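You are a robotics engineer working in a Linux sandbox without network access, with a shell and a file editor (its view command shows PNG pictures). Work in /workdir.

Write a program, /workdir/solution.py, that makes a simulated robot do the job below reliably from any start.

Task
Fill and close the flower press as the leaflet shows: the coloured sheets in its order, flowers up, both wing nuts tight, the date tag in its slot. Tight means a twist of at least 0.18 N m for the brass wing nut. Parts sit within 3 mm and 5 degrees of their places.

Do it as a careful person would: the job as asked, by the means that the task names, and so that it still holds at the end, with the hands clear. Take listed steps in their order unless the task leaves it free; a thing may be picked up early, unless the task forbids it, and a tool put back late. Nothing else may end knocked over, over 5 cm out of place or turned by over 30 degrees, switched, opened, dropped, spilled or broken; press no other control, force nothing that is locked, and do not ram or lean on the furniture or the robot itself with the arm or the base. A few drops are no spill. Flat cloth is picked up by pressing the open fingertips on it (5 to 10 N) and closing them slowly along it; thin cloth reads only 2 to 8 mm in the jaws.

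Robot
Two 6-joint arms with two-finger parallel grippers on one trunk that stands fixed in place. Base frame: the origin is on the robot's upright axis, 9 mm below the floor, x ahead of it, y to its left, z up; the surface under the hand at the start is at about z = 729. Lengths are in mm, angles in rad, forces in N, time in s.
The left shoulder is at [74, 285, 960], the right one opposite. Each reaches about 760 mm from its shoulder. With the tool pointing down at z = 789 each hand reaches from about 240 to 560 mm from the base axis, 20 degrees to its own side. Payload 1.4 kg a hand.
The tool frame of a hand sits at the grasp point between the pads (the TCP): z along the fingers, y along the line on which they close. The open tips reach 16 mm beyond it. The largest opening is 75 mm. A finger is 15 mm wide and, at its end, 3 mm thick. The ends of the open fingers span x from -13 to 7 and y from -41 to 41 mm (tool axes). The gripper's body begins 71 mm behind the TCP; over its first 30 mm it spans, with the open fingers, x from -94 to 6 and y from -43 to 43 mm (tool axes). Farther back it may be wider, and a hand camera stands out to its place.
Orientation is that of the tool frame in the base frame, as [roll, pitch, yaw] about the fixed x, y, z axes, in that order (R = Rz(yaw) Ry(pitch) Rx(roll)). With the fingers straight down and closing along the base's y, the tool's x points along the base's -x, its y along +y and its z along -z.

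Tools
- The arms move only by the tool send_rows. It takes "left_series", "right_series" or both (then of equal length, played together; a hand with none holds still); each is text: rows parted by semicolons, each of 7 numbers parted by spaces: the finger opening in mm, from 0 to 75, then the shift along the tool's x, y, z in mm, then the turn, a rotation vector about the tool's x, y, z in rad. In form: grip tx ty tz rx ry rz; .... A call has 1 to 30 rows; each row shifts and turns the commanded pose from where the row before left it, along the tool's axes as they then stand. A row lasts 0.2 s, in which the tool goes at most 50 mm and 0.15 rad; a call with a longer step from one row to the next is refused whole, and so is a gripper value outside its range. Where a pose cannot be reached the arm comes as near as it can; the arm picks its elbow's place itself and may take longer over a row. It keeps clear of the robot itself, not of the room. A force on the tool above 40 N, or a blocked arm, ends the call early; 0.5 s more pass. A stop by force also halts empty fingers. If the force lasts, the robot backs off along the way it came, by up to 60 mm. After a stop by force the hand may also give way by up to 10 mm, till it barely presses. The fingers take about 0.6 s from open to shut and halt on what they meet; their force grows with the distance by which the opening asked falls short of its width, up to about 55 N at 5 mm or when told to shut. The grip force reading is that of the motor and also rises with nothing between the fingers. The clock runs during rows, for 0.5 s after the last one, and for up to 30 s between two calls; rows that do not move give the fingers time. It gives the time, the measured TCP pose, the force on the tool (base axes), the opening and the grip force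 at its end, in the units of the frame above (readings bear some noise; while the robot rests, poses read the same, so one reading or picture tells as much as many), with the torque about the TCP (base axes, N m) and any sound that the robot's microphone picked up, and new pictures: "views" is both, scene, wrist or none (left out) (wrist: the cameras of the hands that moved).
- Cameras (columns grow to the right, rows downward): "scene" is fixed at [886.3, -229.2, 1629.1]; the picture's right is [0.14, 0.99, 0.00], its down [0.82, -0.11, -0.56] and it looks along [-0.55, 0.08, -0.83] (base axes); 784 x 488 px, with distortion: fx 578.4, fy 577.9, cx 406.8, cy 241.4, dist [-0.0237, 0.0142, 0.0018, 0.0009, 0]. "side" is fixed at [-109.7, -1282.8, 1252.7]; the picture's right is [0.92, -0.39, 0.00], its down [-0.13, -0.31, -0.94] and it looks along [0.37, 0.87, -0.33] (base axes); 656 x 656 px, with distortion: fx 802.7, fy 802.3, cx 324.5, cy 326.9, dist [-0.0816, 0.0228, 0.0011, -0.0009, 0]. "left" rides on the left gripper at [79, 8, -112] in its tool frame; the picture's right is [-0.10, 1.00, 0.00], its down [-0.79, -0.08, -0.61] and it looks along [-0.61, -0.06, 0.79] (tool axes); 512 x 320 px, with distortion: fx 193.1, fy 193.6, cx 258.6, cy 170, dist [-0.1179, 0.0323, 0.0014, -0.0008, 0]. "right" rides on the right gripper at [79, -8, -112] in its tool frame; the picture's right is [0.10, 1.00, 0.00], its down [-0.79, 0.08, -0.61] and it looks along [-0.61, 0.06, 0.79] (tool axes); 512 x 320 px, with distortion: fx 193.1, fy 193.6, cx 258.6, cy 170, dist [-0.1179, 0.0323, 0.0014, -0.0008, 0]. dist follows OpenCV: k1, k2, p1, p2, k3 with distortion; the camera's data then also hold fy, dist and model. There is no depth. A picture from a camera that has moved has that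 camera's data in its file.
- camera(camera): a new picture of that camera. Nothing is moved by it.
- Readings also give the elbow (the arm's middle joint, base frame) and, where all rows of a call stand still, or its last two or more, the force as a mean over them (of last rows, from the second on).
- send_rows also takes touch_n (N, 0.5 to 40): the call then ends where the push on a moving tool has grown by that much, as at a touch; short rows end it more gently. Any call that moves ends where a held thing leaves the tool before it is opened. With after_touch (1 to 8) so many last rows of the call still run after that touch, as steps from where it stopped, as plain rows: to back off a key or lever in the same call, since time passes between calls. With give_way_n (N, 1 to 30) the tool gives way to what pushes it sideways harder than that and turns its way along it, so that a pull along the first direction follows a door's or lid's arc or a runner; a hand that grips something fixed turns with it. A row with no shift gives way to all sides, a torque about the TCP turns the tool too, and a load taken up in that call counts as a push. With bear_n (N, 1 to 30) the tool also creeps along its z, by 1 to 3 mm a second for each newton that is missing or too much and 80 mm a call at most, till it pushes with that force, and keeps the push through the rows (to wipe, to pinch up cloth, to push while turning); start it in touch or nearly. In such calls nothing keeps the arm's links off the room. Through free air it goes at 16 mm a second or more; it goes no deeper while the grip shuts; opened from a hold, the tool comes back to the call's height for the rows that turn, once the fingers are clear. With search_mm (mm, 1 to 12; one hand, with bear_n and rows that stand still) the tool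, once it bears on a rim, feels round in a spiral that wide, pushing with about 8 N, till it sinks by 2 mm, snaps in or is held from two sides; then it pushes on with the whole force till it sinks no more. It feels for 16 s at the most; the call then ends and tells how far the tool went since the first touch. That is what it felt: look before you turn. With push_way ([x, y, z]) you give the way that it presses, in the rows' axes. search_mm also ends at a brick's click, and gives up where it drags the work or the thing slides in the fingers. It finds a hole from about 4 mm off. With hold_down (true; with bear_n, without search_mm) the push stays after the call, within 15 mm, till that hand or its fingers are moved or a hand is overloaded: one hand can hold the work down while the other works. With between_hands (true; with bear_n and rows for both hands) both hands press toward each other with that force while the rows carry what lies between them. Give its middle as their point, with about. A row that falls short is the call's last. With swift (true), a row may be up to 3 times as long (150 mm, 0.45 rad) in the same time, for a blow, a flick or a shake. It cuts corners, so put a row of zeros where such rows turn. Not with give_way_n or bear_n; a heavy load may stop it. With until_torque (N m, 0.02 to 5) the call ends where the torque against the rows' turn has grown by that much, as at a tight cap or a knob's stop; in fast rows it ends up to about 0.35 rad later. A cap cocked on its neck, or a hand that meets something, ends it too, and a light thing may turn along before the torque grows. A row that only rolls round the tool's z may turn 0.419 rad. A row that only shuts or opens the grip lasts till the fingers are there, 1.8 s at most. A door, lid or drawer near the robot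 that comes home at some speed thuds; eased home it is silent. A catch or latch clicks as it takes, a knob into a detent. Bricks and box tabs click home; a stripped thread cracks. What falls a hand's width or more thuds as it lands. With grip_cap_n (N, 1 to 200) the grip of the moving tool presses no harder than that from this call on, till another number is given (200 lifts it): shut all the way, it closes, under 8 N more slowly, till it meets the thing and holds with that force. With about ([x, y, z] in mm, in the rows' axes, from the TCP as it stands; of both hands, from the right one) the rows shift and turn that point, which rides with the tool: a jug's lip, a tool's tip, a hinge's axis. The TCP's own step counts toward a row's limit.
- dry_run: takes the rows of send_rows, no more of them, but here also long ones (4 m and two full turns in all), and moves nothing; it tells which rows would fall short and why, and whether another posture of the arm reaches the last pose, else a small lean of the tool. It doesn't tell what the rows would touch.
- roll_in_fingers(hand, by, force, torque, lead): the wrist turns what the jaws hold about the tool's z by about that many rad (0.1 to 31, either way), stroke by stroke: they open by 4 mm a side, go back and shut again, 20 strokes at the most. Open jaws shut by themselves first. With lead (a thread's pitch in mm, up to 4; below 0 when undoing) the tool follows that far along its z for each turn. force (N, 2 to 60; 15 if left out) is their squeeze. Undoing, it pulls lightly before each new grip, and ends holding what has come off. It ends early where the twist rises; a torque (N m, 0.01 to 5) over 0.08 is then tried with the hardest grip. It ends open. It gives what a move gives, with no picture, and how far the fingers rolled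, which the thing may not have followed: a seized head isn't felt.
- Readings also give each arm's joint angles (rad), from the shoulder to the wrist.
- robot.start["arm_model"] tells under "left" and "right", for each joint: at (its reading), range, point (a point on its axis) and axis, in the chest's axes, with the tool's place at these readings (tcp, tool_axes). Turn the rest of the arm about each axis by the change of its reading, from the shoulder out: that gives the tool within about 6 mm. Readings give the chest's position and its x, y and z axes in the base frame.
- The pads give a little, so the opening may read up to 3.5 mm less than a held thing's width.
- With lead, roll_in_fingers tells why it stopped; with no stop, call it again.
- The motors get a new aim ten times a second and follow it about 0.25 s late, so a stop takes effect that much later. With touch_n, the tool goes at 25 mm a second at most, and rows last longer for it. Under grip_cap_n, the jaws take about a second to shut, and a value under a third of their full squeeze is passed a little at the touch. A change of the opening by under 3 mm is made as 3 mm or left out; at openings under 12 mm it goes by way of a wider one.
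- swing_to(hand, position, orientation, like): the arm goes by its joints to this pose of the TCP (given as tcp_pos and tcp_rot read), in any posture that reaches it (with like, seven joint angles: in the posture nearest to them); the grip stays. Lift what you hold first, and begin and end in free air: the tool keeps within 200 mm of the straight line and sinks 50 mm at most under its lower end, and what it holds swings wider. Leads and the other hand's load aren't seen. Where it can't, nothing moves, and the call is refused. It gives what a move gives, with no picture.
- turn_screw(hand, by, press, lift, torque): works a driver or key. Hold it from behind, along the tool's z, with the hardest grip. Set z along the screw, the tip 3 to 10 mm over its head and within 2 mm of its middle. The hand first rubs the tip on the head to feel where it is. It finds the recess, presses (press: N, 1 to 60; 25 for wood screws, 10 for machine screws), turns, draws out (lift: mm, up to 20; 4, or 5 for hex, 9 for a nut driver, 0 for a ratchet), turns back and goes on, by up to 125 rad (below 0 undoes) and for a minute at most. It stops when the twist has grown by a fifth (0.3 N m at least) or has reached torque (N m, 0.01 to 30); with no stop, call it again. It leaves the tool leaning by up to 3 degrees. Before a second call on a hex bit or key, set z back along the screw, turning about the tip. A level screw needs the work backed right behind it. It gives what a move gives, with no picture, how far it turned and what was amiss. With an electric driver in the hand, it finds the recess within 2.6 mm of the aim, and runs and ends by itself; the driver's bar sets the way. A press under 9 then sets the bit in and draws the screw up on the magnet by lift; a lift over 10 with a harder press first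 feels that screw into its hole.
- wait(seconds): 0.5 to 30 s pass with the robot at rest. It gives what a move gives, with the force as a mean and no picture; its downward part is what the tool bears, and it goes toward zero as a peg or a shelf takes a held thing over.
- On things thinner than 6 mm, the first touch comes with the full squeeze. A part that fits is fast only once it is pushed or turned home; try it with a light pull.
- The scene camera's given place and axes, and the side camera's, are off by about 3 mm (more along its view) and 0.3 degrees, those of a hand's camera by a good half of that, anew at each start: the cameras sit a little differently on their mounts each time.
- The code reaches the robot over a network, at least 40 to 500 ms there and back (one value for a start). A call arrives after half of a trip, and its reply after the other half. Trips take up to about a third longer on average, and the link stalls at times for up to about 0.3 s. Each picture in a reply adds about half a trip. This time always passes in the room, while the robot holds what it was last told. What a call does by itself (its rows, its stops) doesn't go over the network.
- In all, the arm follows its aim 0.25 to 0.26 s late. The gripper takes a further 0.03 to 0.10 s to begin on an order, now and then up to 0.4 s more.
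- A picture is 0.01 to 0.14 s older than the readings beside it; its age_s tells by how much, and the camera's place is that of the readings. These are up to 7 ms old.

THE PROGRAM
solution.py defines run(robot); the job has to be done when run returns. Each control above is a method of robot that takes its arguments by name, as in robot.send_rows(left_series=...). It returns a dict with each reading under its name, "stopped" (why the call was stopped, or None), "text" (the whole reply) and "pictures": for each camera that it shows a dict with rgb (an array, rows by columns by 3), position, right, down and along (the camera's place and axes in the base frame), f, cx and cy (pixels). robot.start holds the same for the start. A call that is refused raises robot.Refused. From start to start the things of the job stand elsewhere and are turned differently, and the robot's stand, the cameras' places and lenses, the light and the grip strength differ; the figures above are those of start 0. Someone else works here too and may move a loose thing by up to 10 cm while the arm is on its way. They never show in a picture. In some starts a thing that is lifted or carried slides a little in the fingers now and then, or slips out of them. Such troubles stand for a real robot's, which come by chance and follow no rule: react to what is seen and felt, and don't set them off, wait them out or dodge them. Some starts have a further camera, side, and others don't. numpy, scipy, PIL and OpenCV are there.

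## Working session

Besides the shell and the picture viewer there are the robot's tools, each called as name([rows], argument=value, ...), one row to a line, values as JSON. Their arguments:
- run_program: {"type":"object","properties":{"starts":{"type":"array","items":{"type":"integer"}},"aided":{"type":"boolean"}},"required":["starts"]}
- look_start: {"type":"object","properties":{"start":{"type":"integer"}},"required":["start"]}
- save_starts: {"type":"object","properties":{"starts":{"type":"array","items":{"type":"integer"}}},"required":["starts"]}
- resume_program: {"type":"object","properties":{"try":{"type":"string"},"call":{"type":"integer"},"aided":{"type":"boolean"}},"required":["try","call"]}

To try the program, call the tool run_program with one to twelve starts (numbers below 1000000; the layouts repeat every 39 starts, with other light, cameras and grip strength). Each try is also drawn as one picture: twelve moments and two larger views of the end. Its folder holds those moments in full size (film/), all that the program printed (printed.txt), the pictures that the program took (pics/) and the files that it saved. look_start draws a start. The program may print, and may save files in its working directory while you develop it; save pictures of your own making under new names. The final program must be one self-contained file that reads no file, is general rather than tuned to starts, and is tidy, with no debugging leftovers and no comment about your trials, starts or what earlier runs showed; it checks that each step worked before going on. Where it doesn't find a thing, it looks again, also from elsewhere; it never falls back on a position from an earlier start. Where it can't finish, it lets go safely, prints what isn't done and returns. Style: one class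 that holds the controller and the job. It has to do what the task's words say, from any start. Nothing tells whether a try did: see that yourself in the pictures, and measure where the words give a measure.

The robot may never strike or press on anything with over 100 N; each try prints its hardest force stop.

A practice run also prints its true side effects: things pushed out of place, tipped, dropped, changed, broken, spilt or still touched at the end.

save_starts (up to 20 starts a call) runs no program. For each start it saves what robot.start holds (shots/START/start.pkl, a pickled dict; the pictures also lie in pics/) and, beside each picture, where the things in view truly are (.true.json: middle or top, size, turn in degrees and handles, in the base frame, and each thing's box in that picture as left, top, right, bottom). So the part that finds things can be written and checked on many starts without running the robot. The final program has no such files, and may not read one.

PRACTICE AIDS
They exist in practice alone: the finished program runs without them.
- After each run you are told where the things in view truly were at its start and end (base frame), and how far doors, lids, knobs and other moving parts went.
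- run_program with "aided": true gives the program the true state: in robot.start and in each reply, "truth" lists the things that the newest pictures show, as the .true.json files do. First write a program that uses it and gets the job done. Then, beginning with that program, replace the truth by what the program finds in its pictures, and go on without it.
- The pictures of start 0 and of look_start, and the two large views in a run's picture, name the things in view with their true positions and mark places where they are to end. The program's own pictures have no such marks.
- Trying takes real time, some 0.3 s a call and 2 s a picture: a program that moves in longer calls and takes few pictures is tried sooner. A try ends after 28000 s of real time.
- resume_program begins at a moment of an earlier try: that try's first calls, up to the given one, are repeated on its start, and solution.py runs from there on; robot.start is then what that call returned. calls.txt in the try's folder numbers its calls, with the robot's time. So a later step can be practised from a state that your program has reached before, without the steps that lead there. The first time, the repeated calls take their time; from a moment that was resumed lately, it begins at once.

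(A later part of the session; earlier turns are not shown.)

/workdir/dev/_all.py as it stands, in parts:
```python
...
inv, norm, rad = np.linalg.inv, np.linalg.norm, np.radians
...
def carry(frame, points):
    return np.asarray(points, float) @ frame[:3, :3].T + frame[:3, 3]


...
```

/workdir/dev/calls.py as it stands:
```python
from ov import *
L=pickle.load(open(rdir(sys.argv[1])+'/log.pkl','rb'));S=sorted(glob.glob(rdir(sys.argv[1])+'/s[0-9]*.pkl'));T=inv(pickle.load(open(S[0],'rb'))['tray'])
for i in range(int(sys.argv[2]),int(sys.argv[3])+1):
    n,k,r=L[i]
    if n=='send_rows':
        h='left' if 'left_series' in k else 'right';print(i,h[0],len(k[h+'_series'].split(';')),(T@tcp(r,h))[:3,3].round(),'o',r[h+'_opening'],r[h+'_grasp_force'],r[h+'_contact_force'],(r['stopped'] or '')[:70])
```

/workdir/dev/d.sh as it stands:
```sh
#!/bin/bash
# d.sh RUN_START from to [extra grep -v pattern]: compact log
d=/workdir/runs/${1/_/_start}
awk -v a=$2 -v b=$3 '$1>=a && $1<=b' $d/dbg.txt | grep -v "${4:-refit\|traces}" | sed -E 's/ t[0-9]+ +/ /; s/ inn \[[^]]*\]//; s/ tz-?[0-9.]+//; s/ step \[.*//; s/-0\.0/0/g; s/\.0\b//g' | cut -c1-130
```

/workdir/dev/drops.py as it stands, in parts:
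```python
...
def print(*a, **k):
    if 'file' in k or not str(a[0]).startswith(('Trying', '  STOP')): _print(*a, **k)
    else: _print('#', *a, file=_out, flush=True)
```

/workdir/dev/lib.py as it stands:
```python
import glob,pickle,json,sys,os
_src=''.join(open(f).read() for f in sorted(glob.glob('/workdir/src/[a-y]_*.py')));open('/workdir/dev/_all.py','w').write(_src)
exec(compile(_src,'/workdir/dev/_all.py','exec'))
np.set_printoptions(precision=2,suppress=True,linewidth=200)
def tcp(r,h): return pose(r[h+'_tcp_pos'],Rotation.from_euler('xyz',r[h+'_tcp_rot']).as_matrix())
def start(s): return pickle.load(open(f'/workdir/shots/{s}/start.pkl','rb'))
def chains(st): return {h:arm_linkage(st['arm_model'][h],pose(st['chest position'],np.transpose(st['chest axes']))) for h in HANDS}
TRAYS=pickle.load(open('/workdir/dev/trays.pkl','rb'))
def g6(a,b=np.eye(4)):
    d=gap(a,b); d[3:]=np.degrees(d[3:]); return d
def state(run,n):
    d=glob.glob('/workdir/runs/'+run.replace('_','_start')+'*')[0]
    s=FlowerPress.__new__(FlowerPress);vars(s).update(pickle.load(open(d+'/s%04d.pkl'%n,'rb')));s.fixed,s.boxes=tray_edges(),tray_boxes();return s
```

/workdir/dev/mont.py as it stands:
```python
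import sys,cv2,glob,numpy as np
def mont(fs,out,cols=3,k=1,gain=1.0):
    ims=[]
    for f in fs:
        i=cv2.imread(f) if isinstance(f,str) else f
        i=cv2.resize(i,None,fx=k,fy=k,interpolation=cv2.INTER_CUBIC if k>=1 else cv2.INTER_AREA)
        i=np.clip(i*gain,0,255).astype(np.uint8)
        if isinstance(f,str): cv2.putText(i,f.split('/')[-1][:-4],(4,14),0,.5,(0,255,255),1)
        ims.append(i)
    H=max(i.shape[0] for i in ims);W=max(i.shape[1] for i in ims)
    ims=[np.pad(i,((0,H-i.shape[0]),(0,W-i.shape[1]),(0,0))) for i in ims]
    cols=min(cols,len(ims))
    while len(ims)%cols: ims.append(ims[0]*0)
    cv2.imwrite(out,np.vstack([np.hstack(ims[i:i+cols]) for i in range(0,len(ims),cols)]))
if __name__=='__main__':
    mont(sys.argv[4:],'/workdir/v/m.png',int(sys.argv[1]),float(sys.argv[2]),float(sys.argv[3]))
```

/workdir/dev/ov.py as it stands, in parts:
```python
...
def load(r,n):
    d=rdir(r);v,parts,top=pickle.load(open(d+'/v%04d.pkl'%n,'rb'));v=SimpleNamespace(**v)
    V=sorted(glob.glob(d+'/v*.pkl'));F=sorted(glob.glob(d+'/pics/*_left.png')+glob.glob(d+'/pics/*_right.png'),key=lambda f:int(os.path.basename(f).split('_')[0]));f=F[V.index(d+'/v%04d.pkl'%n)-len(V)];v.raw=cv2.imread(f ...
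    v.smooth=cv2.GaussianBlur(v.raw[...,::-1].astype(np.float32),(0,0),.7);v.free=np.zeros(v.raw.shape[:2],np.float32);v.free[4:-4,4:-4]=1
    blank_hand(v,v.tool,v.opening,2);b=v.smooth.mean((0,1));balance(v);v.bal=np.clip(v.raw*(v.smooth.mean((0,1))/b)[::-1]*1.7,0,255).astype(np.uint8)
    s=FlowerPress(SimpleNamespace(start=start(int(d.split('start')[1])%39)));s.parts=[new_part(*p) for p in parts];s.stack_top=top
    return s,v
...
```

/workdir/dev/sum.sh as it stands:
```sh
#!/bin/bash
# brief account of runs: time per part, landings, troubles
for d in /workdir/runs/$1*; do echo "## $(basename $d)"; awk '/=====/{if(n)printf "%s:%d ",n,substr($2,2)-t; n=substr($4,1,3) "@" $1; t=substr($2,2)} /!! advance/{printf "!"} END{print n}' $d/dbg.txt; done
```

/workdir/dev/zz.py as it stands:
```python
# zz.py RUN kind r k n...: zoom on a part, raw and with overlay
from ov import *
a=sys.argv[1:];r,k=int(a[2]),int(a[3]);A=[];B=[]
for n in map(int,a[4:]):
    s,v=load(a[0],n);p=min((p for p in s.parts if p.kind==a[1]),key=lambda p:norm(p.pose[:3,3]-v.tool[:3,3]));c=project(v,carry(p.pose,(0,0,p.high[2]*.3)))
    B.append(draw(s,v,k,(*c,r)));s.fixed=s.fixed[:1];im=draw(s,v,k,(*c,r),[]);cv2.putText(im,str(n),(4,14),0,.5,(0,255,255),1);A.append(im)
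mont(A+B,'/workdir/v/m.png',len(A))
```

run_program(starts=[198,201,202,204,206,207,209,210])

```text
start 198: the program ran to its end; ended at 1552 s after 662 calls; force stops 0; side effects: none; picture: runs/035_start198/film.png
truly, at the start (base frame, mm): corrugated spacer middle [254.0, 209.0, 740.0], turned -85.0 degrees; daisy blotter sheet middle [476.0, -263.0, 739.0], turned -85.0 degrees; corrugated spacer middle [344.0, 217.0, 740.0], turned -85.0 degrees; violet blotter sheet middle [297.0, -279.0, 739.0], turned -85.0 degrees; corrugated spacer middle [433.0, 225.0, 740.0], turned -85.0 degrees; poppy blotter sheet middle [566.0, -255.0, 739.0], turned -85.0 degrees; corrugated spacer middle [523.0, 233.0, 740.0], turned -85.0 degrees; fern blotter sheet middle [386.0, -271.0, 739.0], turned -85.0 degrees; corrugated spacer middle [483.0, -17.0, 740.0], turned -85.0 degrees; flower press top middle [564.0, -10.0, 744.0], turned -85.0 degrees; brass washer middle [281.0, 21.0, 738.0], turned -85.0 degrees; brass washer middle [290.0, -89.0, 738.0], turned -85.0 degrees; date tag middle [285.0, -34.0, 753.0], turned -85.0 degrees; brass wing nut middle [214.0, -81.0, 727.0], turned 49.0 degrees; brass wing nut middle [334.0, -61.0, 735.0], turned 117.0 degrees; flower press base middle [398.0, -24.0, 765.0], turned -85.0 degrees
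truly, at the end (base frame, mm): corrugated spacer middle [398.0, -24.0, 744.0], turned -85.0 degrees; daisy blotter sheet middle [398.0, -23.0, 747.0], turned -85.0 degrees; corrugated spacer middle [398.0, -24.0, 750.0], turned -85.0 degrees; violet blotter sheet middle [398.0, -24.0, 753.0], turned -85.0 degrees; corrugated spacer middle [397.0, -23.0, 756.0], turned -85.0 degrees; poppy blotter sheet middle [398.0, -24.0, 759.0], turned -85.0 degrees; corrugated spacer middle [399.0, -24.0, 767.0], turned -85.0 degrees; fern blotter sheet middle [399.0, -23.0, 765.0], turned -85.0 degrees; corrugated spacer middle [398.0, -24.0, 762.0], turned 95.0 degrees; flower press top middle [398.0, -24.0, 775.0], turned -85.0 degrees; brass washer middle [391.0, 54.0, 783.0], turned -55.0 degrees; brass washer middle [405.0, -101.0, 783.0], turned -84.0 degrees; date tag middle [398.0, -24.0, 797.0], turned -85.0 degrees; brass wing nut middle [404.0, -101.0, 792.0], turned 61.0 degrees; brass wing nut middle [392.0, 54.0, 792.0], turned 114.0 degrees; badge press lever middle [273.0, 512.0, 1066.0], turned to -0.0 degrees (shut 0.0, open 70.0)
truly, parts that move: badge press lever turns from 0 (shut) to 70 (open) degrees: -0 at the start, -0 to -0 on the way, -0 at the end
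calls 662 real 2394 s, of it robot 2323 s

start 201: the program ran to its end; ended at 1546 s after 731 calls; force stops 0; side effects: none; picture: runs/035_start201/film.png
truly, at the start (base frame, mm): corrugated spacer middle [260.0, 209.0, 745.0], turned -84.0 degrees; daisy blotter sheet middle [487.0, -261.0, 744.0], turned -84.0 degrees; corrugated spacer middle [350.0, 218.0, 745.0], turned -84.0 degrees; violet blotter sheet middle [308.0, -278.0, 744.0], turned -84.0 degrees; corrugated spacer middle [439.0, 227.0, 745.0], turned -84.0 degrees; poppy blotter sheet middle [577.0, -252.0, 744.0], turned -84.0 degrees; corrugated spacer middle [529.0, 236.0, 745.0], turned -84.0 degrees; fern blotter sheet middle [398.0, -269.0, 744.0], turned -84.0 degrees; corrugated spacer middle [491.0, -14.0, 745.0], turned -84.0 degrees; flower press top middle [573.0, -6.0, 749.0], turned -84.0 degrees; brass washer middle [289.0, 21.0, 744.0], turned -84.0 degrees; brass washer middle [299.0, -88.0, 744.0], turned -84.0 degrees; date tag middle [294.0, -34.0, 758.0], turned -84.0 degrees; brass wing nut middle [189.0, 123.0, 732.0], turned -178.0 degrees; brass wing nut middle [225.0, 39.0, 741.0], turned -42.0 degrees; flower press base middle [407.0, -22.0, 770.0], turned -84.0 degrees
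truly, at the end (base frame, mm): corrugated spacer middle [407.0, -22.0, 749.0], turned -85.0 degrees; daisy blotter sheet middle [407.0, -22.0, 752.0], turned -85.0 degrees; corrugated spacer middle [407.0, -23.0, 755.0], turned -85.0 degrees; violet blotter sheet middle [407.0, -21.0, 758.0], turned -85.0 degrees; corrugated spacer middle [407.0, -22.0, 761.0], turned -85.0 degrees; poppy blotter sheet middle [406.0, -23.0, 764.0], turned -85.0 degrees; corrugated spacer middle [407.0, -22.0, 773.0], turned -85.0 degrees; fern blotter sheet middle [406.0, -23.0, 770.0], turned -85.0 degrees; corrugated spacer middle [407.0, -22.0, 767.0], turned 95.0 degrees; flower press top middle [406.0, -22.0, 781.0], turned -85.0 degrees; brass washer middle [399.0, 55.0, 788.0], turned -46.0 degrees; brass washer middle [414.0, -100.0, 788.0], turned -85.0 degrees; date tag middle [406.0, -21.0, 803.0], turned -85.0 degrees; brass wing nut middle [399.0, 56.0, 797.0], turned 114.0 degrees; brass wing nut middle [414.0, -100.0, 797.0], turned -23.0 degrees; badge press lever middle [275.0, 512.0, 1072.0], turned to -0.0 degrees (shut 0.0, open 70.0)
truly, parts that move: badge press lever turns from 0 (shut) to 70 (open) degrees: -0 at the start, -0 to -0 on the way, -0 at the end
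calls 731 real 2484 s, of it robot 2413 s

start 202: the program ran to its end; ended at 1590 s after 725 calls; force stops 0; side effects: none; picture: runs/035_start202/film.png
truly, at the start (base frame, mm): corrugated spacer middle [288.0, 141.0, 746.0], turned -85.0 degrees; daisy blotter sheet middle [506.0, -333.0, 745.0], turned -85.0 degrees; corrugated spacer middle [377.0, 148.0, 746.0], turned -85.0 degrees; violet blotter sheet middle [327.0, -348.0, 745.0], turned -85.0 degrees; corrugated spacer middle [467.0, 155.0, 746.0], turned -85.0 degrees; poppy blotter sheet middle [596.0, -326.0, 745.0], turned -85.0 degrees; corrugated spacer middle [557.0, 162.0, 746.0], turned -85.0 degrees; fern blotter sheet middle [416.0, -340.0, 745.0], turned -85.0 degrees; corrugated spacer middle [514.0, -87.0, 746.0], turned -85.0 degrees; flower press top middle [596.0, -80.0, 750.0], turned -85.0 degrees; brass washer middle [313.0, -48.0, 744.0], turned -85.0 degrees; brass washer middle [321.0, -157.0, 744.0], turned -85.0 degrees; date tag middle [317.0, -103.0, 759.0], turned -85.0 degrees; brass wing nut middle [261.0, -181.0, 741.0], turned -175.0 degrees; brass wing nut middle [364.0, -40.0, 741.0], turned -7.0 degrees; flower press base middle [430.0, -94.0, 771.0], turned -85.0 degrees
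truly, at the end (base frame, mm): corrugated spacer middle [429.0, -93.0, 750.0], turned -86.0 degrees; daisy blotter sheet middle [430.0, -93.0, 753.0], turned -86.0 degrees; corrugated spacer middle [429.0, -94.0, 756.0], turned -86.0 degrees; violet blotter sheet middle [430.0, -94.0, 758.0], turned -86.0 degrees; corrugated spacer middle [430.0, -94.0, 761.0], turned -86.0 degrees; poppy blotter sheet middle [430.0, -94.0, 764.0], turned -86.0 degrees; corrugated spacer middle [430.0, -93.0, 773.0], turned -86.0 degrees; fern blotter sheet middle [429.0, -94.0, 770.0], turned -86.0 degrees; corrugated spacer middle [430.0, -93.0, 767.0], turned 94.0 degrees; flower press top middle [430.0, -94.0, 781.0], turned -86.0 degrees; brass washer middle [424.0, -16.0, 789.0], turned -145.0 degrees; brass washer middle [436.0, -172.0, 789.0], turned -56.0 degrees; date tag middle [430.0, -93.0, 803.0], turned -86.0 degrees; brass wing nut middle [436.0, -171.0, 798.0], turned 162.0 degrees; brass wing nut middle [424.0, -16.0, 798.0], turned -25.0 degrees; badge press lever middle [309.0, 443.0, 1072.0], turned to -0.0 degrees (shut 0.0, open 70.0)
truly, parts that move: badge press lever turns from 0 (shut) to 70 (open) degrees: -0 at the start, -0 to -0 on the way, -0 at the end
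calls 725 real 2412 s, of it robot 2340 s

start 204: the program ran to its end; ended at 1844 s after 841 calls; force stops 0; side effects: none; picture: runs/035_start204/film.png
truly, at the start (base frame, mm): corrugated spacer middle [310.0, 235.0, 740.0], turned -93.0 degrees; daisy blotter sheet middle [467.0, -263.0, 739.0], turned -93.0 degrees; corrugated spacer middle [399.0, 231.0, 740.0], turned -93.0 degrees; violet blotter sheet middle [287.0, -254.0, 739.0], turned -93.0 degrees; corrugated spacer middle [489.0, 227.0, 740.0], turned -93.0 degrees; poppy blotter sheet middle [557.0, -267.0, 739.0], turned -93.0 degrees; corrugated spacer middle [579.0, 223.0, 740.0], turned -93.0 degrees; fern blotter sheet middle [377.0, -259.0, 739.0], turned -93.0 degrees; corrugated spacer middle [506.0, -19.0, 740.0], turned -93.0 degrees; flower press top middle [588.0, -23.0, 744.0], turned -93.0 degrees; brass washer middle [311.0, 45.0, 739.0], turned -93.0 degrees; brass washer middle [306.0, -65.0, 739.0], turned -93.0 degrees; date tag middle [308.0, -10.0, 753.0], turned -93.0 degrees; brass wing nut middle [236.0, 135.0, 724.0], turned 83.0 degrees; brass wing nut middle [263.0, -101.0, 736.0], turned 169.0 degrees; flower press base middle [421.0, -15.0, 765.0], turned -93.0 degrees
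truly, at the end (base frame, mm): corrugated spacer middle [421.0, -15.0, 744.0], turned -93.0 degrees; daisy blotter sheet middle [422.0, -15.0, 747.0], turned -93.0 degrees; corrugated spacer middle [422.0, -16.0, 750.0], turned 87.0 degrees; violet blotter sheet middle [421.0, -16.0, 753.0], turned -93.0 degrees; corrugated spacer middle [422.0, -15.0, 756.0], turned -93.0 degrees; poppy blotter sheet middle [421.0, -16.0, 759.0], turned -93.0 degrees; corrugated spacer middle [421.0, -14.0, 768.0], turned -93.0 degrees; fern blotter sheet middle [421.0, -16.0, 765.0], turned -93.0 degrees; corrugated spacer middle [421.0, -16.0, 762.0], turned -93.0 degrees; flower press top middle [421.0, -16.0, 776.0], turned -93.0 degrees; brass washer middle [425.0, 63.0, 783.0], turned -62.0 degrees; brass washer middle [418.0, -93.0, 783.0], turned -92.0 degrees; date tag middle [421.0, -15.0, 798.0], turned -93.0 degrees; brass wing nut middle [425.0, 63.0, 792.0], turned 166.0 degrees; brass wing nut middle [418.0, -93.0, 792.0], turned 113.0 degrees; badge press lever middle [368.0, 533.0, 1066.0], turned to -0.0 degrees (shut 0.0, open 70.0)
truly, parts that move: badge press lever turns from 0 (shut) to 70 (open) degrees: -0 at the start, -0 to -0 on the way, -0 at the end
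calls 841 real 2597 s, of it robot 2494 s

start 206: the program ran to its end; ended at 1667 s after 684 calls; force stops 0; side effects: none; picture: runs/035_start206/film.png
truly, at the start (base frame, mm): corrugated spacer middle [227.0, 188.0, 736.0], turned -89.0 degrees; daisy blotter sheet middle [417.0, -299.0, 735.0], turned -89.0 degrees; corrugated spacer middle [317.0, 189.0, 736.0], turned -89.0 degrees; violet blotter sheet middle [237.0, -302.0, 735.0], turned -89.0 degrees; corrugated spacer middle [407.0, 191.0, 736.0], turned -89.0 degrees; poppy blotter sheet middle [507.0, -297.0, 735.0], turned -89.0 degrees; corrugated spacer middle [497.0, 193.0, 736.0], turned -89.0 degrees; fern blotter sheet middle [327.0, -300.0, 735.0], turned -89.0 degrees; corrugated spacer middle [440.0, -53.0, 736.0], turned -89.0 degrees; flower press top middle [522.0, -51.0, 740.0], turned -89.0 degrees; brass washer middle [241.0, -2.0, 735.0], turned -89.0 degrees; brass washer middle [243.0, -112.0, 735.0], turned -89.0 degrees; date tag middle [242.0, -57.0, 749.0], turned -89.0 degrees; brass wing nut middle [296.0, -175.0, 732.0], turned -90.0 degrees; brass wing nut middle [282.0, 62.0, 732.0], turned 20.0 degrees; flower press base middle [355.0, -55.0, 761.0], turned -89.0 degrees
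truly, at the end (base frame, mm): corrugated spacer middle [355.0, -54.0, 740.0], turned -89.0 degrees; daisy blotter sheet middle [355.0, -54.0, 743.0], turned -89.0 degrees; corrugated spacer middle [356.0, -55.0, 746.0], turned -89.0 degrees; violet blotter sheet middle [355.0, -54.0, 749.0], turned -89.0 degrees; corrugated spacer middle [356.0, -55.0, 752.0], turned -89.0 degrees; poppy blotter sheet middle [356.0, -54.0, 755.0], turned -89.0 degrees; corrugated spacer middle [355.0, -55.0, 764.0], turned -89.0 degrees; fern blotter sheet middle [355.0, -55.0, 761.0], turned -89.0 degrees; corrugated spacer middle [355.0, -54.0, 758.0], turned -89.0 degrees; flower press top middle [355.0, -55.0, 772.0], turned -89.0 degrees; brass washer middle [353.0, 23.0, 779.0], turned -90.0 degrees; brass washer middle [357.0, -132.0, 779.0], turned -89.0 degrees; date tag middle [355.0, -55.0, 794.0], turned -89.0 degrees; brass wing nut middle [356.0, -132.0, 788.0], turned -41.0 degrees; brass wing nut middle [354.0, 24.0, 788.0], turned -10.0 degrees; badge press lever middle [266.0, 488.0, 1063.0], turned to -0.0 degrees (shut 0.0, open 70.0)
truly, parts that move: badge press lever turns from 0 (shut) to 70 (open) degrees: -0 at the start, -0 to -0 on the way, -0 at the end
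calls 684 real 2556 s, of it robot 2453 s

start 207: the program ran to its end; ended at 1051 s after 524 calls; force stops 0; side effects: press nut is still touched; picture: runs/035_start207/film.png
truly, at the start (base frame, mm): corrugated spacer middle [224.0, 231.0, 747.0], turned -87.0 degrees; daisy blotter sheet middle [429.0, -249.0, 746.0], turned -87.0 degrees; corrugated spacer middle [313.0, 235.0, 747.0], turned -87.0 degrees; violet blotter sheet middle [249.0, -259.0, 746.0], turned -87.0 degrees; corrugated spacer middle [403.0, 240.0, 747.0], turned -87.0 degrees; poppy blotter sheet middle [519.0, -244.0, 746.0], turned -87.0 degrees; corrugated spacer middle [493.0, 245.0, 747.0], turned -87.0 degrees; fern blotter sheet middle [339.0, -254.0, 746.0], turned -87.0 degrees; corrugated spacer middle [444.0, -3.0, 747.0], turned -87.0 degrees; flower press top middle [526.0, 1.0, 751.0], turned -87.0 degrees; brass washer middle [244.0, 41.0, 745.0], turned -87.0 degrees; brass washer middle [249.0, -68.0, 745.0], turned -87.0 degrees; date tag middle [246.0, -13.0, 760.0], turned -87.0 degrees; brass wing nut middle [193.0, -87.0, 742.0], turned -82.0 degrees; brass wing nut middle [191.0, 97.0, 742.0], turned 7.0 degrees; flower press base middle [359.0, -7.0, 772.0], turned -87.0 degrees
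truly, at the end (base frame, mm): corrugated spacer middle [359.0, -7.0, 751.0], turned -87.0 degrees; daisy blotter sheet middle [360.0, -7.0, 754.0], turned -87.0 degrees; corrugated spacer middle [360.0, -7.0, 757.0], turned -87.0 degrees; violet blotter sheet middle [360.0, -7.0, 760.0], turned -87.0 degrees; corrugated spacer middle [359.0, -8.0, 763.0], turned -88.0 degrees; poppy blotter sheet middle [359.0, -7.0, 766.0], turned -88.0 degrees; corrugated spacer middle [358.0, -8.0, 775.0], turned -87.0 degrees; fern blotter sheet middle [359.0, -7.0, 772.0], turned -87.0 degrees; corrugated spacer middle [359.0, -8.0, 769.0], turned -87.0 degrees; flower press top middle [359.0, -7.0, 782.0], turned -87.0 degrees; brass washer middle [355.0, 71.0, 790.0], turned -92.0 degrees; brass washer middle [363.0, -85.0, 790.0], turned -95.0 degrees; date tag middle [246.0, -13.0, 760.0], turned -87.0 degrees; brass wing nut middle [196.0, -87.0, 742.0], turned -82.0 degrees; brass wing nut middle [355.0, 71.0, 799.0], turned -39.0 degrees; flower press base middle [359.0, -7.0, 772.0], turned -87.0 degrees
truly, parts that move: badge press lever turns from 0 (shut) to 70 (open) degrees: -0 at the start, -0 to -0 on the way, -0 at the end
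self.look(arm).tool) @ lay, arm.hold)
                   ~~~~~~~~~^^^^^
  File "solution.py", line 1854, in g
    try: r = f(s, *a, **k)
             ~^^^^^^^^^^^^
  File "solution.py", line 969, in look
    arm.grey = balance(view, self.in_view(view, bare_tray()), arm.grey)
               ~~~~~~~^^^^^^^^^^^^^^^^^^^^^^^^^^^^^^^^^^^^^^^^^^^^^^^^^
  File "solution.py", line 556, in balance
    colours = sample(view.smooth, pixels)[sample(view.free, pixels) > 0.99]
              ~~~~~~^^^^^^^^^^^^^^^^^^^^^
  File "solution.py", line 180, in sample
    grid = np.clip(pixels, -9, 9999).astype(np.float32).reshape(shape[0], -1, 2)
ValueError: cannot reshape array of size 0 into shape (0,newaxis,2)

calls 524 real 1526 s, of it robot 1468 s

start 209: the program ran to its end; ended at 1518 s after 726 calls; force stops 0; side effects: none; picture: runs/035_start209/film.png
truly, at the start (base frame, mm): corrugated spacer middle [239.0, 294.0, 741.0], turned -88.0 degrees; daisy blotter sheet middle [437.0, -189.0, 740.0], turned -88.0 degrees; corrugated spacer middle [329.0, 297.0, 741.0], turned -88.0 degrees; violet blotter sheet middle [257.0, -196.0, 740.0], turned -88.0 degrees; corrugated spacer middle [419.0, 300.0, 741.0], turned -88.0 degrees; poppy blotter sheet middle [527.0, -186.0, 740.0], turned -88.0 degrees; corrugated spacer middle [509.0, 304.0, 741.0], turned -88.0 degrees; fern blotter sheet middle [347.0, -193.0, 740.0], turned -88.0 degrees; corrugated spacer middle [456.0, 56.0, 741.0], turned -88.0 degrees; flower press top middle [538.0, 59.0, 745.0], turned -88.0 degrees; brass washer middle [256.0, 104.0, 740.0], turned -88.0 degrees; brass washer middle [260.0, -6.0, 740.0], turned -88.0 degrees; date tag middle [258.0, 49.0, 754.0],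 turned -88.0 degrees; brass wing nut middle [311.0, 172.0, 737.0], turned -98.0 degrees; brass wing nut middle [284.0, 51.0, 737.0], turned 114.0 degrees; flower press base middle [371.0, 53.0, 766.0], turned -88.0 degrees
truly, at the end (base frame, mm): corrugated spacer middle [371.0, 53.0, 745.0], turned -88.0 degrees; daisy blotter sheet middle [371.0, 54.0, 748.0], turned -88.0 degrees; corrugated spacer middle [371.0, 54.0, 751.0], turned -88.0 degrees; violet blotter sheet middle [370.0, 53.0, 754.0], turned -88.0 degrees; corrugated spacer middle [370.0, 53.0, 757.0], turned -88.0 degrees; poppy blotter sheet middle [370.0, 54.0, 760.0], turned -88.0 degrees; corrugated spacer middle [371.0, 53.0, 769.0], turned -88.0 degrees; fern blotter sheet middle [371.0, 53.0, 766.0], turned -88.0 degrees; corrugated spacer middle [370.0, 54.0, 763.0], turned -88.0 degrees; flower press top middle [370.0, 54.0, 777.0], turned -88.0 degrees; brass washer middle [368.0, 131.0, 784.0], turned -88.0 degrees; brass washer middle [373.0, -25.0, 784.0], turned -156.0 degrees; date tag middle [371.0, 53.0, 799.0], turned -88.0 degrees; brass wing nut middle [368.0, 131.0, 793.0], turned -11.0 degrees; brass wing nut middle [374.0, -25.0, 793.0], turned 111.0 degrees; badge press lever middle [273.0, 595.0, 1067.0], turned to -0.0 degrees (shut 0.0, open 70.0)
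truly, parts that move: badge press lever turns from 0 (shut) to 70 (open) degrees: -0 at the start, -0 to -0 on the way, -0 at the end
calls 726 real 2413 s, of it robot 2327 s

start 210: the program ran to its end; ended at 1289 s after 620 calls; force stops 0; side effects: none; picture: runs/035_start210/film.png
truly, at the start (base frame, mm): corrugated spacer middle [262.0, 166.0, 748.0], turned -86.0 degrees; daisy blotter sheet middle [478.0, -309.0, 747.0], turned -86.0 degrees; corrugated spacer middle [352.0, 173.0, 748.0], turned -86.0 degrees; violet blotter sheet middle [298.0, -323.0, 747.0], turned -86.0 degrees; corrugated spacer middle [441.0, 179.0, 748.0], turned -86.0 degrees; poppy blotter sheet middle [567.0, -303.0, 747.0], turned -86.0 degrees; corrugated spacer middle [531.0, 186.0, 748.0], turned -86.0 degrees; fern blotter sheet middle [388.0, -316.0, 747.0], turned -86.0 degrees; corrugated spacer middle [487.0, -63.0, 748.0], turned -86.0 degrees; flower press top middle [569.0, -57.0, 752.0], turned -86.0 degrees; brass washer middle [286.0, -23.0, 746.0], turned -86.0 degrees; brass washer middle [294.0, -132.0, 746.0], turned -86.0 degrees; date tag middle [290.0, -78.0, 761.0], turned -86.0 degrees; brass wing nut middle [341.0, -150.0, 743.0], turned -130.0 degrees; brass wing nut middle [465.0, -184.0, 743.0], turned -90.0 degrees; flower press base middle [403.0, -69.0, 773.0], turned -86.0 degrees
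truly, at the end (base frame, mm): corrugated spacer middle [402.0, -69.0, 752.0], turned -86.0 degrees; daisy blotter sheet middle [402.0, -69.0, 755.0], turned -86.0 degrees; corrugated spacer middle [402.0, -68.0, 758.0], turned -86.0 degrees; violet blotter sheet middle [402.0, -69.0, 761.0], turned -86.0 degrees; corrugated spacer middle [403.0, -69.0, 764.0], turned -86.0 degrees; poppy blotter sheet middle [402.0, -69.0, 767.0], turned -86.0 degrees; corrugated spacer middle [402.0, -69.0, 776.0], turned -86.0 degrees; fern blotter sheet middle [403.0, -69.0, 773.0], turned -86.0 degrees; corrugated spacer middle [403.0, -69.0, 770.0], turned 94.0 degrees; flower press top middle [402.0, -68.0, 784.0], turned -86.0 degrees; brass washer middle [397.0, 9.0, 791.0], turned -86.0 degrees; brass washer middle [408.0, -146.0, 791.0], turned -87.0 degrees; date tag middle [402.0, -68.0, 806.0], turned -86.0 degrees; brass wing nut middle [397.0, 9.0, 800.0], turned 169.0 degrees; brass wing nut middle [408.0, -147.0, 800.0], turned -131.0 degrees; badge press lever middle [285.0, 469.0, 1074.0], turned to -0.0 degrees (shut 0.0, open 70.0)
truly, parts that move: badge press lever turns from 0 (shut) to 70 (open) degrees: -0 at the start, -0 to -0 on the way, -0 at the end
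calls 620 real 2186 s, of it robot 2111 s
```

```bash
cd /workdir/dev; ./sum.sh 035 | grep -o "## .*\|[a-z]*@[0-9]*:[0-9]* ![a-z]*" | tr '\n' ' '; echo; grep -h "^# Try" ../runs/035*/dbg.txt | cut -c1-100 | sort | uniq -c; ./d.sh 035_207 508 530 "traces" | tail -16; sed -n 192,203p ../src/c_kit.py; cat > /tmp/q.py <<'EOF'
from lib import *
d='/workdir/runs/035_start207'
s=state('035_207',int(sorted(glob.glob(d+'/s????.pkl'))[-1][-8:-4]))
for f in sorted(glob.glob(d+'/v*.pkl'))[-2:]:
    v,_,_=pickle.load(open(f,'rb'));print(f[-8:],carry(inv(s.chest)@s.tray,v['pose'][:3,3]))
EOF
PYTHONPATH=. python3 /tmp/q.py; python3 calls.py 035_207 519 524
```

```text
## 035_start198 ## 035_start201 ## 035_start202 spa@180:46 !gre @205:18 !gre ## 035_start204 spa@39:50 !pin pin@80:57 !spa ## 035_start206 ## 035_start207 top@232:31 !was ## 035_start209 was@265:41 !was ## 035_start210 
      1 # Trying again: the left arm didn't finish a move (stopped in row 11 (left hand): the held thing lef
      3 # Trying again: the right arm didn't finish a move (stopped in row 6 (right hand): the held thing le
      1 # Trying again: the spacer doesn't go in.
      1 # Trying again: the washer doesn't go in.
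513 pre-open [-1.4 75.8 78.3 48.1 12.1 0.1] F [3 2.5 2.9] T [0.06 0.11 0.37]
514 grip 44 44.3 0.2
514 shift [0 0 20]
516 look r [-4.3 76.7 93.2 46 11.8 -0.2] n292 0.99 o44.3 F [-0.6 -0.6 -2]
516 refit nut [-0.4 78.9 55.1 0.4 -0.7 47.3] n41 0.84
516 refit nut [-0.7 78.4 56.2 0 0 47.5] n39 0.80
516 seated True [-0.7 78.4 56.2 0 0 47.5]
516 ===== nut
516 approach right nut [-171.8 -71.3 19.2 4.5 0 0] 44.3 
518 look r [-165.5 -76.5 49.3 5.4 0.3 0.4] n84 1.00 o44.3 F [0 0 2.3]
520 look r [-171.7 -71.3 36.8 4.7 0.1 0.4] n36 1.00 o44.3 F [-0.4 0.5 2.4]
520 shift [0 0 -17.6]
523 grip 0 30 15.8

def balance(view, points=bare_tray(), grey=None):
    """Scales the colours so that the bare tray, where it is seen most steeply, is of the standard
    grey. Returns the colour that it had; the given one stands in if too little tray is in view."""
    pixels = project(view, points[np.argsort(norm(points - view.pose[:3, 3], axis=1))])
    colours = sample(view.smooth, pixels)[sample(view.free, pixels) > 0.99]
    if len(colours) > (25 if grey is None else 250):
        grey = np.median(colours[:max(250, len(colours) // 2)], 0)
    elif grey is None:
        grey = np.median(view.smooth, (0, 1))
    view.smooth = view.smooth * (GREY / np.maximum(grey, 3)).astype(np.float32)
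    return grey
519 r 9 [-175.  -62.   35.] o 44.3 0.2 [-0.4, 0.5, 2.4] 
521 r 6 [-175.  -62.   18.] o 44.3 0.1 [-1.0, 0.2, 2.2] 
522 r 3 [-174.  -61.   17.] o 30.0 16.0 [-1.6, -1.2, 0.9] 
523 r 2 [-174.  -61.   17.] o 30.0 15.8 [-0.2, 1.3, 0.5] Traceback (most recent call last):
  File "/tmp/q.py", line 1, in <module>
    from lib import *
  File "/workdir/dev/lib.py", line 3, in <module>
    exec(compile(_src,'/workdir/dev/_all.py','exec'))
    ~~~~^^^^^^^^^^^^^^^^^^^^^^^^^^^^^^^^^^^^^^^^^^^^^
  File "/workdir/dev/_all.py", line 12, in <module>
    import cv2
ModuleNotFoundError: No module named 'cv2'
```

```bash
cd /workdir/dev && cp /tmp/q.py q.py && python3 q.py; python3 ov.py 035_207 518 520; ./d.sh 035_209 265 300 "traces\|refit top\|shift" | cut -c1-100 | tail -32
```

```text
0518.pkl [ 115.53 -117.57  -56.3 ]
0520.pkl [ 109.06 -111.62  -68.59]
278 look l [1.9 76.6 90.5 -90 -3 -0.3] n188 0.96 o21.1 F [-1 0.3 1.5]
278 refit washer [1.6 76.1 78.2 -0.6 -0.1 -0.1] n12 0.48
278 refitW washer [1.6 76.1 78.2 -0.6 -0.1 -0.1] n13 0.52
280 look l [1.5 78.2 91.6 -90.2 -3.6 -0.4] n196 0.98 o21.1 F [-0.5 -0.6 1.8]
280 refit washer [1.3 77.8 79.3 0 -0.3 -0.3] n11 0.44
280 refitW washer [1.3 77.8 79.3 0.1 -0.3 -0.3] n14 0.54
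280 sink washer 8.5 [0.7 -0.2 5 0.7 -0.2 5]
282 look l [1.1 78.3 78.2 -90.1 -3.5 -0.3] n185 0.98 o21.1 F [0 -0.7 1.9]
282 refit washer [0.8 77.9 65.9 -0.2 -0.2 -0.2] n9 0.36
282 refitW washer [0.8 77.9 65.9 -0.1 -0.2 -0.2] n7 0.23
282 sunk True [0.2 -0.2 -8.4 0.2 -0.2 -8.4] F [0 -0.7 1.9]
283 pre-open [0.7 78.1 71.9 -90.1 -3.4 -0.2] F [-0.4 0 1.7] T [ 0.04 02  0.05]
284 grip 36 36.1 0.1
287 look l [0 67.8 117.2 -90 -0.1 -0.3] n204 0.92 o75 F [0.4 -0.1 0.9]
289 look l [5.1 87.8 114.9 59.9 -0.1 -0.1] n303 0.95 o75 F [-0.5 -0.5 2.7]
289 refit washer [-0.3 77.7 54.9 -0.1 0.1 0.1] n47 0.86
289 refit washer [0 78 53.2 0 0 0.1] n32 0.59
289 seated True [0 78 53.2 0 0 0.1]
289 ===== washer
289 approach left washer [-112.9 -54.8 22 -120 0 0] 36 
292 look l [-112.5 -56.3 47.8 -120 0.2 -0.2] n176 0.97 o36 F [0.2 0.2 1.5]
292 refit washer [-113.9 -55.4 9 0 0 0] n49 0.98
292 refitW washer [-114.1 -55.6 9 0 0 -0.1] n49 0.98
294 look l [-114.8 -55.8 33.4 -120 -0.2 -0.3] n153 0.96 o36 F [-0.7 0.1 1.3]
294 refit washer [-114 -55.8 9 0 0 0] n45 0.90
294 refitW washer [-114 -55.9 9 0 0 0] n45 0.90
296 grip 0 20.3 18.1
297 look l [-114 -57.2 21.5 -120.1 -0.2 -0.2] n139 0.98 o20.3 F [-2.1 2.7 1.3]
299 look l [-114.4 -54.9 38.1 -120 -0.4 0.1] n157 0.95 o20.3 F [1.8 -3.8 -2]
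299 refit washer [-113.8 -53.7 25.5 0.6 -0.3 0] n21 0.88
299 refitW washer [-114 -53.1 25.5 5.8 -2.1 0.1] n23 1.00
299 insert [0.2 -77.9 87.3 -150 0 0]
```

View /workdir/v/m.png

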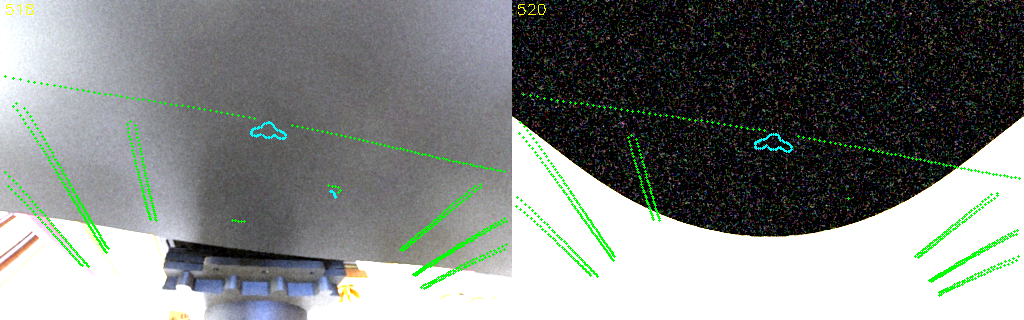

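```bash
cd /workdir/dev && ./d.sh 035_209 299 345 "traces\|refit top\|shift\|refitW\|refit w" | cut -c1-100 | head -40; ./sum.sh 035_start204 | cut -c1-200; ./d.sh 035_204 39 135 "traces\|refit\|shift\|look" | cut -c1-110
```

```text
299 look l [-114.4 -54.9 38.1 -120 -0.4 0.1] n157 0.95 o20.3 F [1.8 -3.8 -2]
299 insert [0.2 -77.9 87.3 -150 0 0]
301 look l [0 -77.5 102.7 -150 5.4 -0.9] n287 0.97 o20.3 F [0 0.5 1.1]
303 look l [0.9 -79.8 91.2 -150.1 5.7 -1.5] n271 0.98 o20.3 F [-4.3 4.3 0.6]
305 look l [-0.1 -78.6 90.9 -150 5.5 -0.8] n268 0.97 o20.3 F [-2.8 3.1 0.7]
305 sink washer 8.5 [-0.1 -0.4 3.9 -0.1 -0.4 3.9]
307 look l [-1.6 -76.6 83.9 -150 5.5 -0.5] n261 0.98 o19.6 F [-1.1 0.4 9.2]
307 sunk False [-1.6 1.7 -3 -1.6 1.7 -3] F [-1.1 0.4 9.2]
309 look l [-0.3 -78.4 93.4 -150 5.6 -0.7] n273 0.97 o19.6 F [-0.6 0.2 -1.3]
311 look l [2.2 -75.7 95.8 -150.4 5 0.1] n286 0.98 o19.6 F [-1.2 -0.6 2]
311 sink washer 8.5 [-0.4 0.2 6.5 -0.4 0.2 6.5]
313 look l [1.7 -75 84.3 -150.3 5 0.2] n264 0.98 o19.6 F [-1 1.7 7]
313 sunk False [-1 0.9 -5 -1 0.9 -5] F [-1 1.7 7]
315 look l [2.3 -75.7 93.5 -150.3 5 0.3] n279 0.98 o19.6 F [-0.6 0.5 -0.8]
317 look l [-1.9 -77.8 88.9 -150.2 4.9 0.1] n267 0.98 o19.6 F [-0.2 0.5 1.4]
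317 sink washer 8.5 [0 0.5 5.8 0 0.5 5.8]
318 pre-open [-2.3 -78.5 73 -150.4 5.1 0.1] F [-0.7 -0.7 2.6] T [-0.1  03 04]
319 grip 28 28.1 0.3
319 !! sink the left arm didn't finish a move (stopped in row 11 (left hand): the held thing left th
319 !! insert the left arm didn't finish a move (stopped in row 11 (left hand): the held thing left 
319 !! advance the left arm didn't finish a move (stopped in row 11 (left hand): the held thing left
319 ===== washer
319 find washer
323 look r [-1.9 -67.8 112.1 120.9 -0.4 0.5] n299 0.94 o74.8 F [-4.8 -2.1 -0.2]
325 look r [10.7 -77.1 110.8 -0.2 0.2 -0.1] n372 0.96 o74.8 F [-5.2 -3.3 0.5]
325 recognise False washer [-0.2 -78.1 64.2 -0.1 -0.2 -30.2] tilt 0
327 look r [70.7 -84 111.9 -59.9 -0.1 0.2] n330 0.96 o74.8 F [-3.3 -1.6 2]
327 recognise False washer [-0.2 -78.1 64.2 -0.1 -0.2 -30.2] tilt 0
329 look r [4 -65.7 118.9 60 -0.2 0] n253 0.96 o74.8 F [-4.8 -4.1 -0.3]
331 look r [2.9 -83.4 118.3 -60.2 -0.1 -0.3] n310 0.96 o74.8 F [-3.9 -2.7 0.3]
331 recognise True washer [-1 -75.6 63.9 -62.3 -65.5 -26] tilt 89
334 look r [28.5 -10.7 119.1 120.2 0.1 -0.1] n315 0.96 o74.8 F [-4 -4.2 -1.4]
334 recognise True washer [-0.9 -75.6 64 -65 -62.2 -22.3] tilt 89
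334 approach right washer [-2.9 -71.3 75.6 119.7 -24 -2.1] 36 
336 look r [-0.7 -68.2 105.7 119.7 -23.6 -1.3] n373 0.98 o35.8 F [-0.7 -0.7 1.2]
338 look r [-3.4 -72.5 86.6 119.8 -24.3 -2.5] n345 0.98 o35.8 F [-2.8 -2.2 0.4]
340 look r [-2.6 -71.1 87.8 120 -23.9 -1.8] n349 0.97 o35.8 F [-0.6 0.6 1.5]
342 grip 0 19.9 18
343 look r [-0.5 -69.5 72.9 120.2 -23.8 -1.8] n341 0.98 o19.9 F [-0.1 0.8 1]
345 look r [-2 -71.5 87.3 120.2 -24.1 -2.5] n351 0.98 o19.9 F [1 0.8 -3]
## 035_start204
spa@39:50 !pin@68:26 pin@80:57 !spa@111:62 spa@144:63 yel@175:44 spa@197:40 blu@217:46 spa@241:30 gre@260:34 spa@281:41 top@303:27 top@314:53 was@345:52 was@370:46 nut@393:32 nut@409:60 nut@431:57 nut
39 recognise True nut [-183.7 141.5 -3.3 -12 -92.3 5.9] tilt 93
39 ===== spacer
39 approach left spacer [-123 246.3 21 -90 0 0] 66 
45 grip 0 51.7 11.5
48 insert [0 1.3 85.3 -90 0 0]
62 sink spacer 8.5 [0 -0.2 6.6 0 -0.2 4.9]
64 sunk True [-0.2 0.2 -9.7 -0.3 0.2 -10.7] F [-1.6 1.4 1.3]
65 pre-open [0 1 33 -90.2 -0.1 0] F [0.5 0.5 1.5] T [ 0.03 03  0.03]
66 grip 66 65.7 0.1
68 seated True [0.1 -0.1 14 0 0 -0.1]
68 ===== pink sheet
68 approach right pink sheet [57 -245.8 21 90 0 0] 66 
75 grip 0 51.7 6.9
78 insert [0 -0.8 85.3 90 0 0]
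79 pre-open [57.5 -236.7 113.9 90.6 0 -0.2] F [-1.7 0.4 -2] T [ 0.   03  0.  ]
80 grip 58 58.1 0.1
80 !! insert the right arm didn't finish a move (stopped in row 6 (right hand): the held thing left the tool; 
80 !! advance the right arm didn't finish a move (stopped in row 6 (right hand): the held thing left the tool;
80 ===== pink sheet
80 find pink sheet
85 recognise True pink sheet [60.2 -244.9 10 0 0 -0.2] tilt 0
85 approach right pink sheet [60.2 -245.7 21 89.8 0 0] 66 
96 grip 0 51.7 6.5
99 insert [0 -0.8 85.3 90 0 0]
105 sink pink sheet 8.5 [0.5 0.7 5.9 0.5 0.7 5.3]
107 sunk True [-0.3 -0.5 -9.9 -0.3 -0.5 -10.3] F [0.3 0.7 2.5]
108 pre-open [0.2 -1.3 35.8 90.1 0.2 0.4] F [0.2 0.5 1.2] T [06  0.02 01]
109 grip 66 65.7 0.1
111 seated True [0 0 18 0 0 0]
111 ===== spacer
111 approach left spacer [-33 246.3 21 -90 0 0] 66 
118 grip 0 51.7 6.5
121 insert [0 1.3 85.3 -90 0 0]
131 sink spacer 8.5 [-0.5 0.3 3 0.2 0.3 5.8]
135 sunk False [-0.9 -7.3 -36.6 -1.2 -3.1 -0.6] F [0.2 -1.3 1.4]
```

```bash
cd /workdir/dev && python3 zz.py 035_209 washer 30 4 297 299 305 307 313 331 && cp ../v/m.png ../v/m1.png; python3 ov.py 035_204 131 133 135 137; python3 -c "
import cv2,numpy as np
a=cv2.imread('/workdir/v/m1.png');b=cv2.imread('/workdir/v/m.png');cv2.imwrite('/workdir/v/m.png',np.vstack([a,np.pad(b,((0,0),(0,a.shape[1]-b.shape[1]),(0,0)))]))"; ./d.sh 035_204 121 150 "traces" | cut -c1-110
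```

```text
121 look l [-33.3 246.6 36.2 -90.1 0.1 0.1] n221 0.99 o51.7 F [2 -1.2 -1.7]
121 refit spacer [-33.4 244.9 26.2 0.5 0.1 -0.1] n70 0.98
121 refitW spacer [-33.4 244.9 26.6 0.5 -0.7 -0.1] n70 0.98
121 insert [0 1.3 85.3 -90 0 0]
123 look l [-2 0.5 97.8 -89.9 0.2 -0.1] n235 0.99 o51.7 F [1.1 -1.6 0.5]
123 refit spacer [-2.1 -1.2 87.9 0.4 -0.1 0.1] n24 0.33
123 refitW spacer [-2.1 3.3 83.2 -0.9 -0.3 0.3] n74 0.89
125 look l [-0.9 -1.9 94.1 -90.2 -0.2 -0.1] n236 1.00 o51.7 F [-4.1 3.5 -0.4]
125 refit spacer [-0.9 0.9 79.4 -0.8 -0.4 -0.1] n72 0.87
125 refitW spacer [-0.9 1.1 79.8 -0.6 -2.2 -0.1] n72 0.86
127 look l [0.8 -3.3 95.4 -90.1 0.2 -0.1] n230 0.99 o51.7 F [-1.1 1 1.7]
127 refit spacer [0.8 -0.6 80.7 -0.7 -0.4 0.1] n68 0.81
127 refitW spacer [0.7 -4.1 79.6 0.3 -0.6 0] n79 0.91
129 look l [1.7 -4.4 92.3 -90.3 0.1 -0.1] n224 1.00 o51.7 F [-6 5.7 -0.4]
129 refit spacer [1.7 -1.7 77.6 -0.8 -0.4 -0.1] n70 0.84
129 refitW spacer [1.6 -4.5 76.9 -0.1 -0.7 -0.2] n82 0.93
131 look l [-0.3 -2.4 93.3 -90.1 0 -0.1] n233 1.00 o51.7 F [-4.8 5.5 -0.5]
131 refit spacer [-0.2 0.3 78.7 -1 -0.4 0.2] n68 0.84
131 refitW spacer [-0.1 0.6 79.1 -0.9 -1.8 0.2] n68 0.84
131 sink spacer 8.5 [-0.5 0.3 3 0.2 0.3 5.8]
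131 shift [0 0 -14.3]
133 look l [-0.6 -1.8 80.6 -90.1 -0.2 0.3] n225 0.99 o51.7 F [-1.1 0.2 2.8]
133 refit spacer [-0.6 0.8 66 -2.4 0 -0.2] n31 0.40
133 refitW spacer [-0.9 4.2 63.2 -7.4 0.4 0] n68 0.92
133 shift [0 0 -7.4]
135 look l [-0.8 -2.3 71.7 -90.2 0.1 0.4] n208 0.99 o51.7 F [0.2 -1.3 1.4]
135 refit spacer [-1.2 3.6 54.2 -7.8 0.5 0.5] n37 0.50
135 refitW spacer [-1.1 -5.2 55.7 -13.3 0.2 -0.1] n67 0.95
135 sunk False [-0.9 -7.3 -36.6 -1.2 -3.1 -0.6] F [0.2 -1.3 1.4]
135 shift [0 0 20]
137 look l [0 -3 86.3 -90.2 0 0.4] n240 1.00 o51.7 F [0.9 -1 -0.7]
137 refit spacer [-0.3 -6 70.3 -13.4 0.2 -0.1] n70 0.99
137 refitW spacer [-0.3 -5.9 70.5 -13.5 0.3 -0.1] n70 0.99
137 !! insert the spacer doesn't go in
137 !! advance the spacer doesn't go in
139 look l [-30.9 246.9 74.1 -90 -0.3 0.1] n266 1.00 o51.7 F [0.1 -0.3 2.3]
141 look l [-33.3 246.6 60 -90.1 -0.1 -0.1] n246 0.99 o51.7 F [-1.1 -0.2 2]
141 shift [0 0 -12.5]
142 pre-open [-33.6 246.9 46.3 -90 -0.4 0.1] F [0.3 -0.3 1.6] T [0.04 0.08 0.04]
143 grip 61.7 61.6 0.1
143 shift [0 0 20]
144 ===== spacer
144 find spacer
147 look l [-27.8 253.3 94.7 60.1 0.2 -0.2] n289 0.89 o74.9 F [0.1 -0.1 1.6]
150 look l [-39.1 235.7 95.9 -119.9 0.3 -0.4] n412 0.92 o74.9 F [0 0.7 1.4]
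150 refit spacer [-33.9 242.9 10 0 0 0] n183 0.99
150 recognise True spacer [-33.9 242.9 10 0 0 0] tilt 0
150 approach left spacer [-33.9 241.6 21 90 0 0] 66 
```

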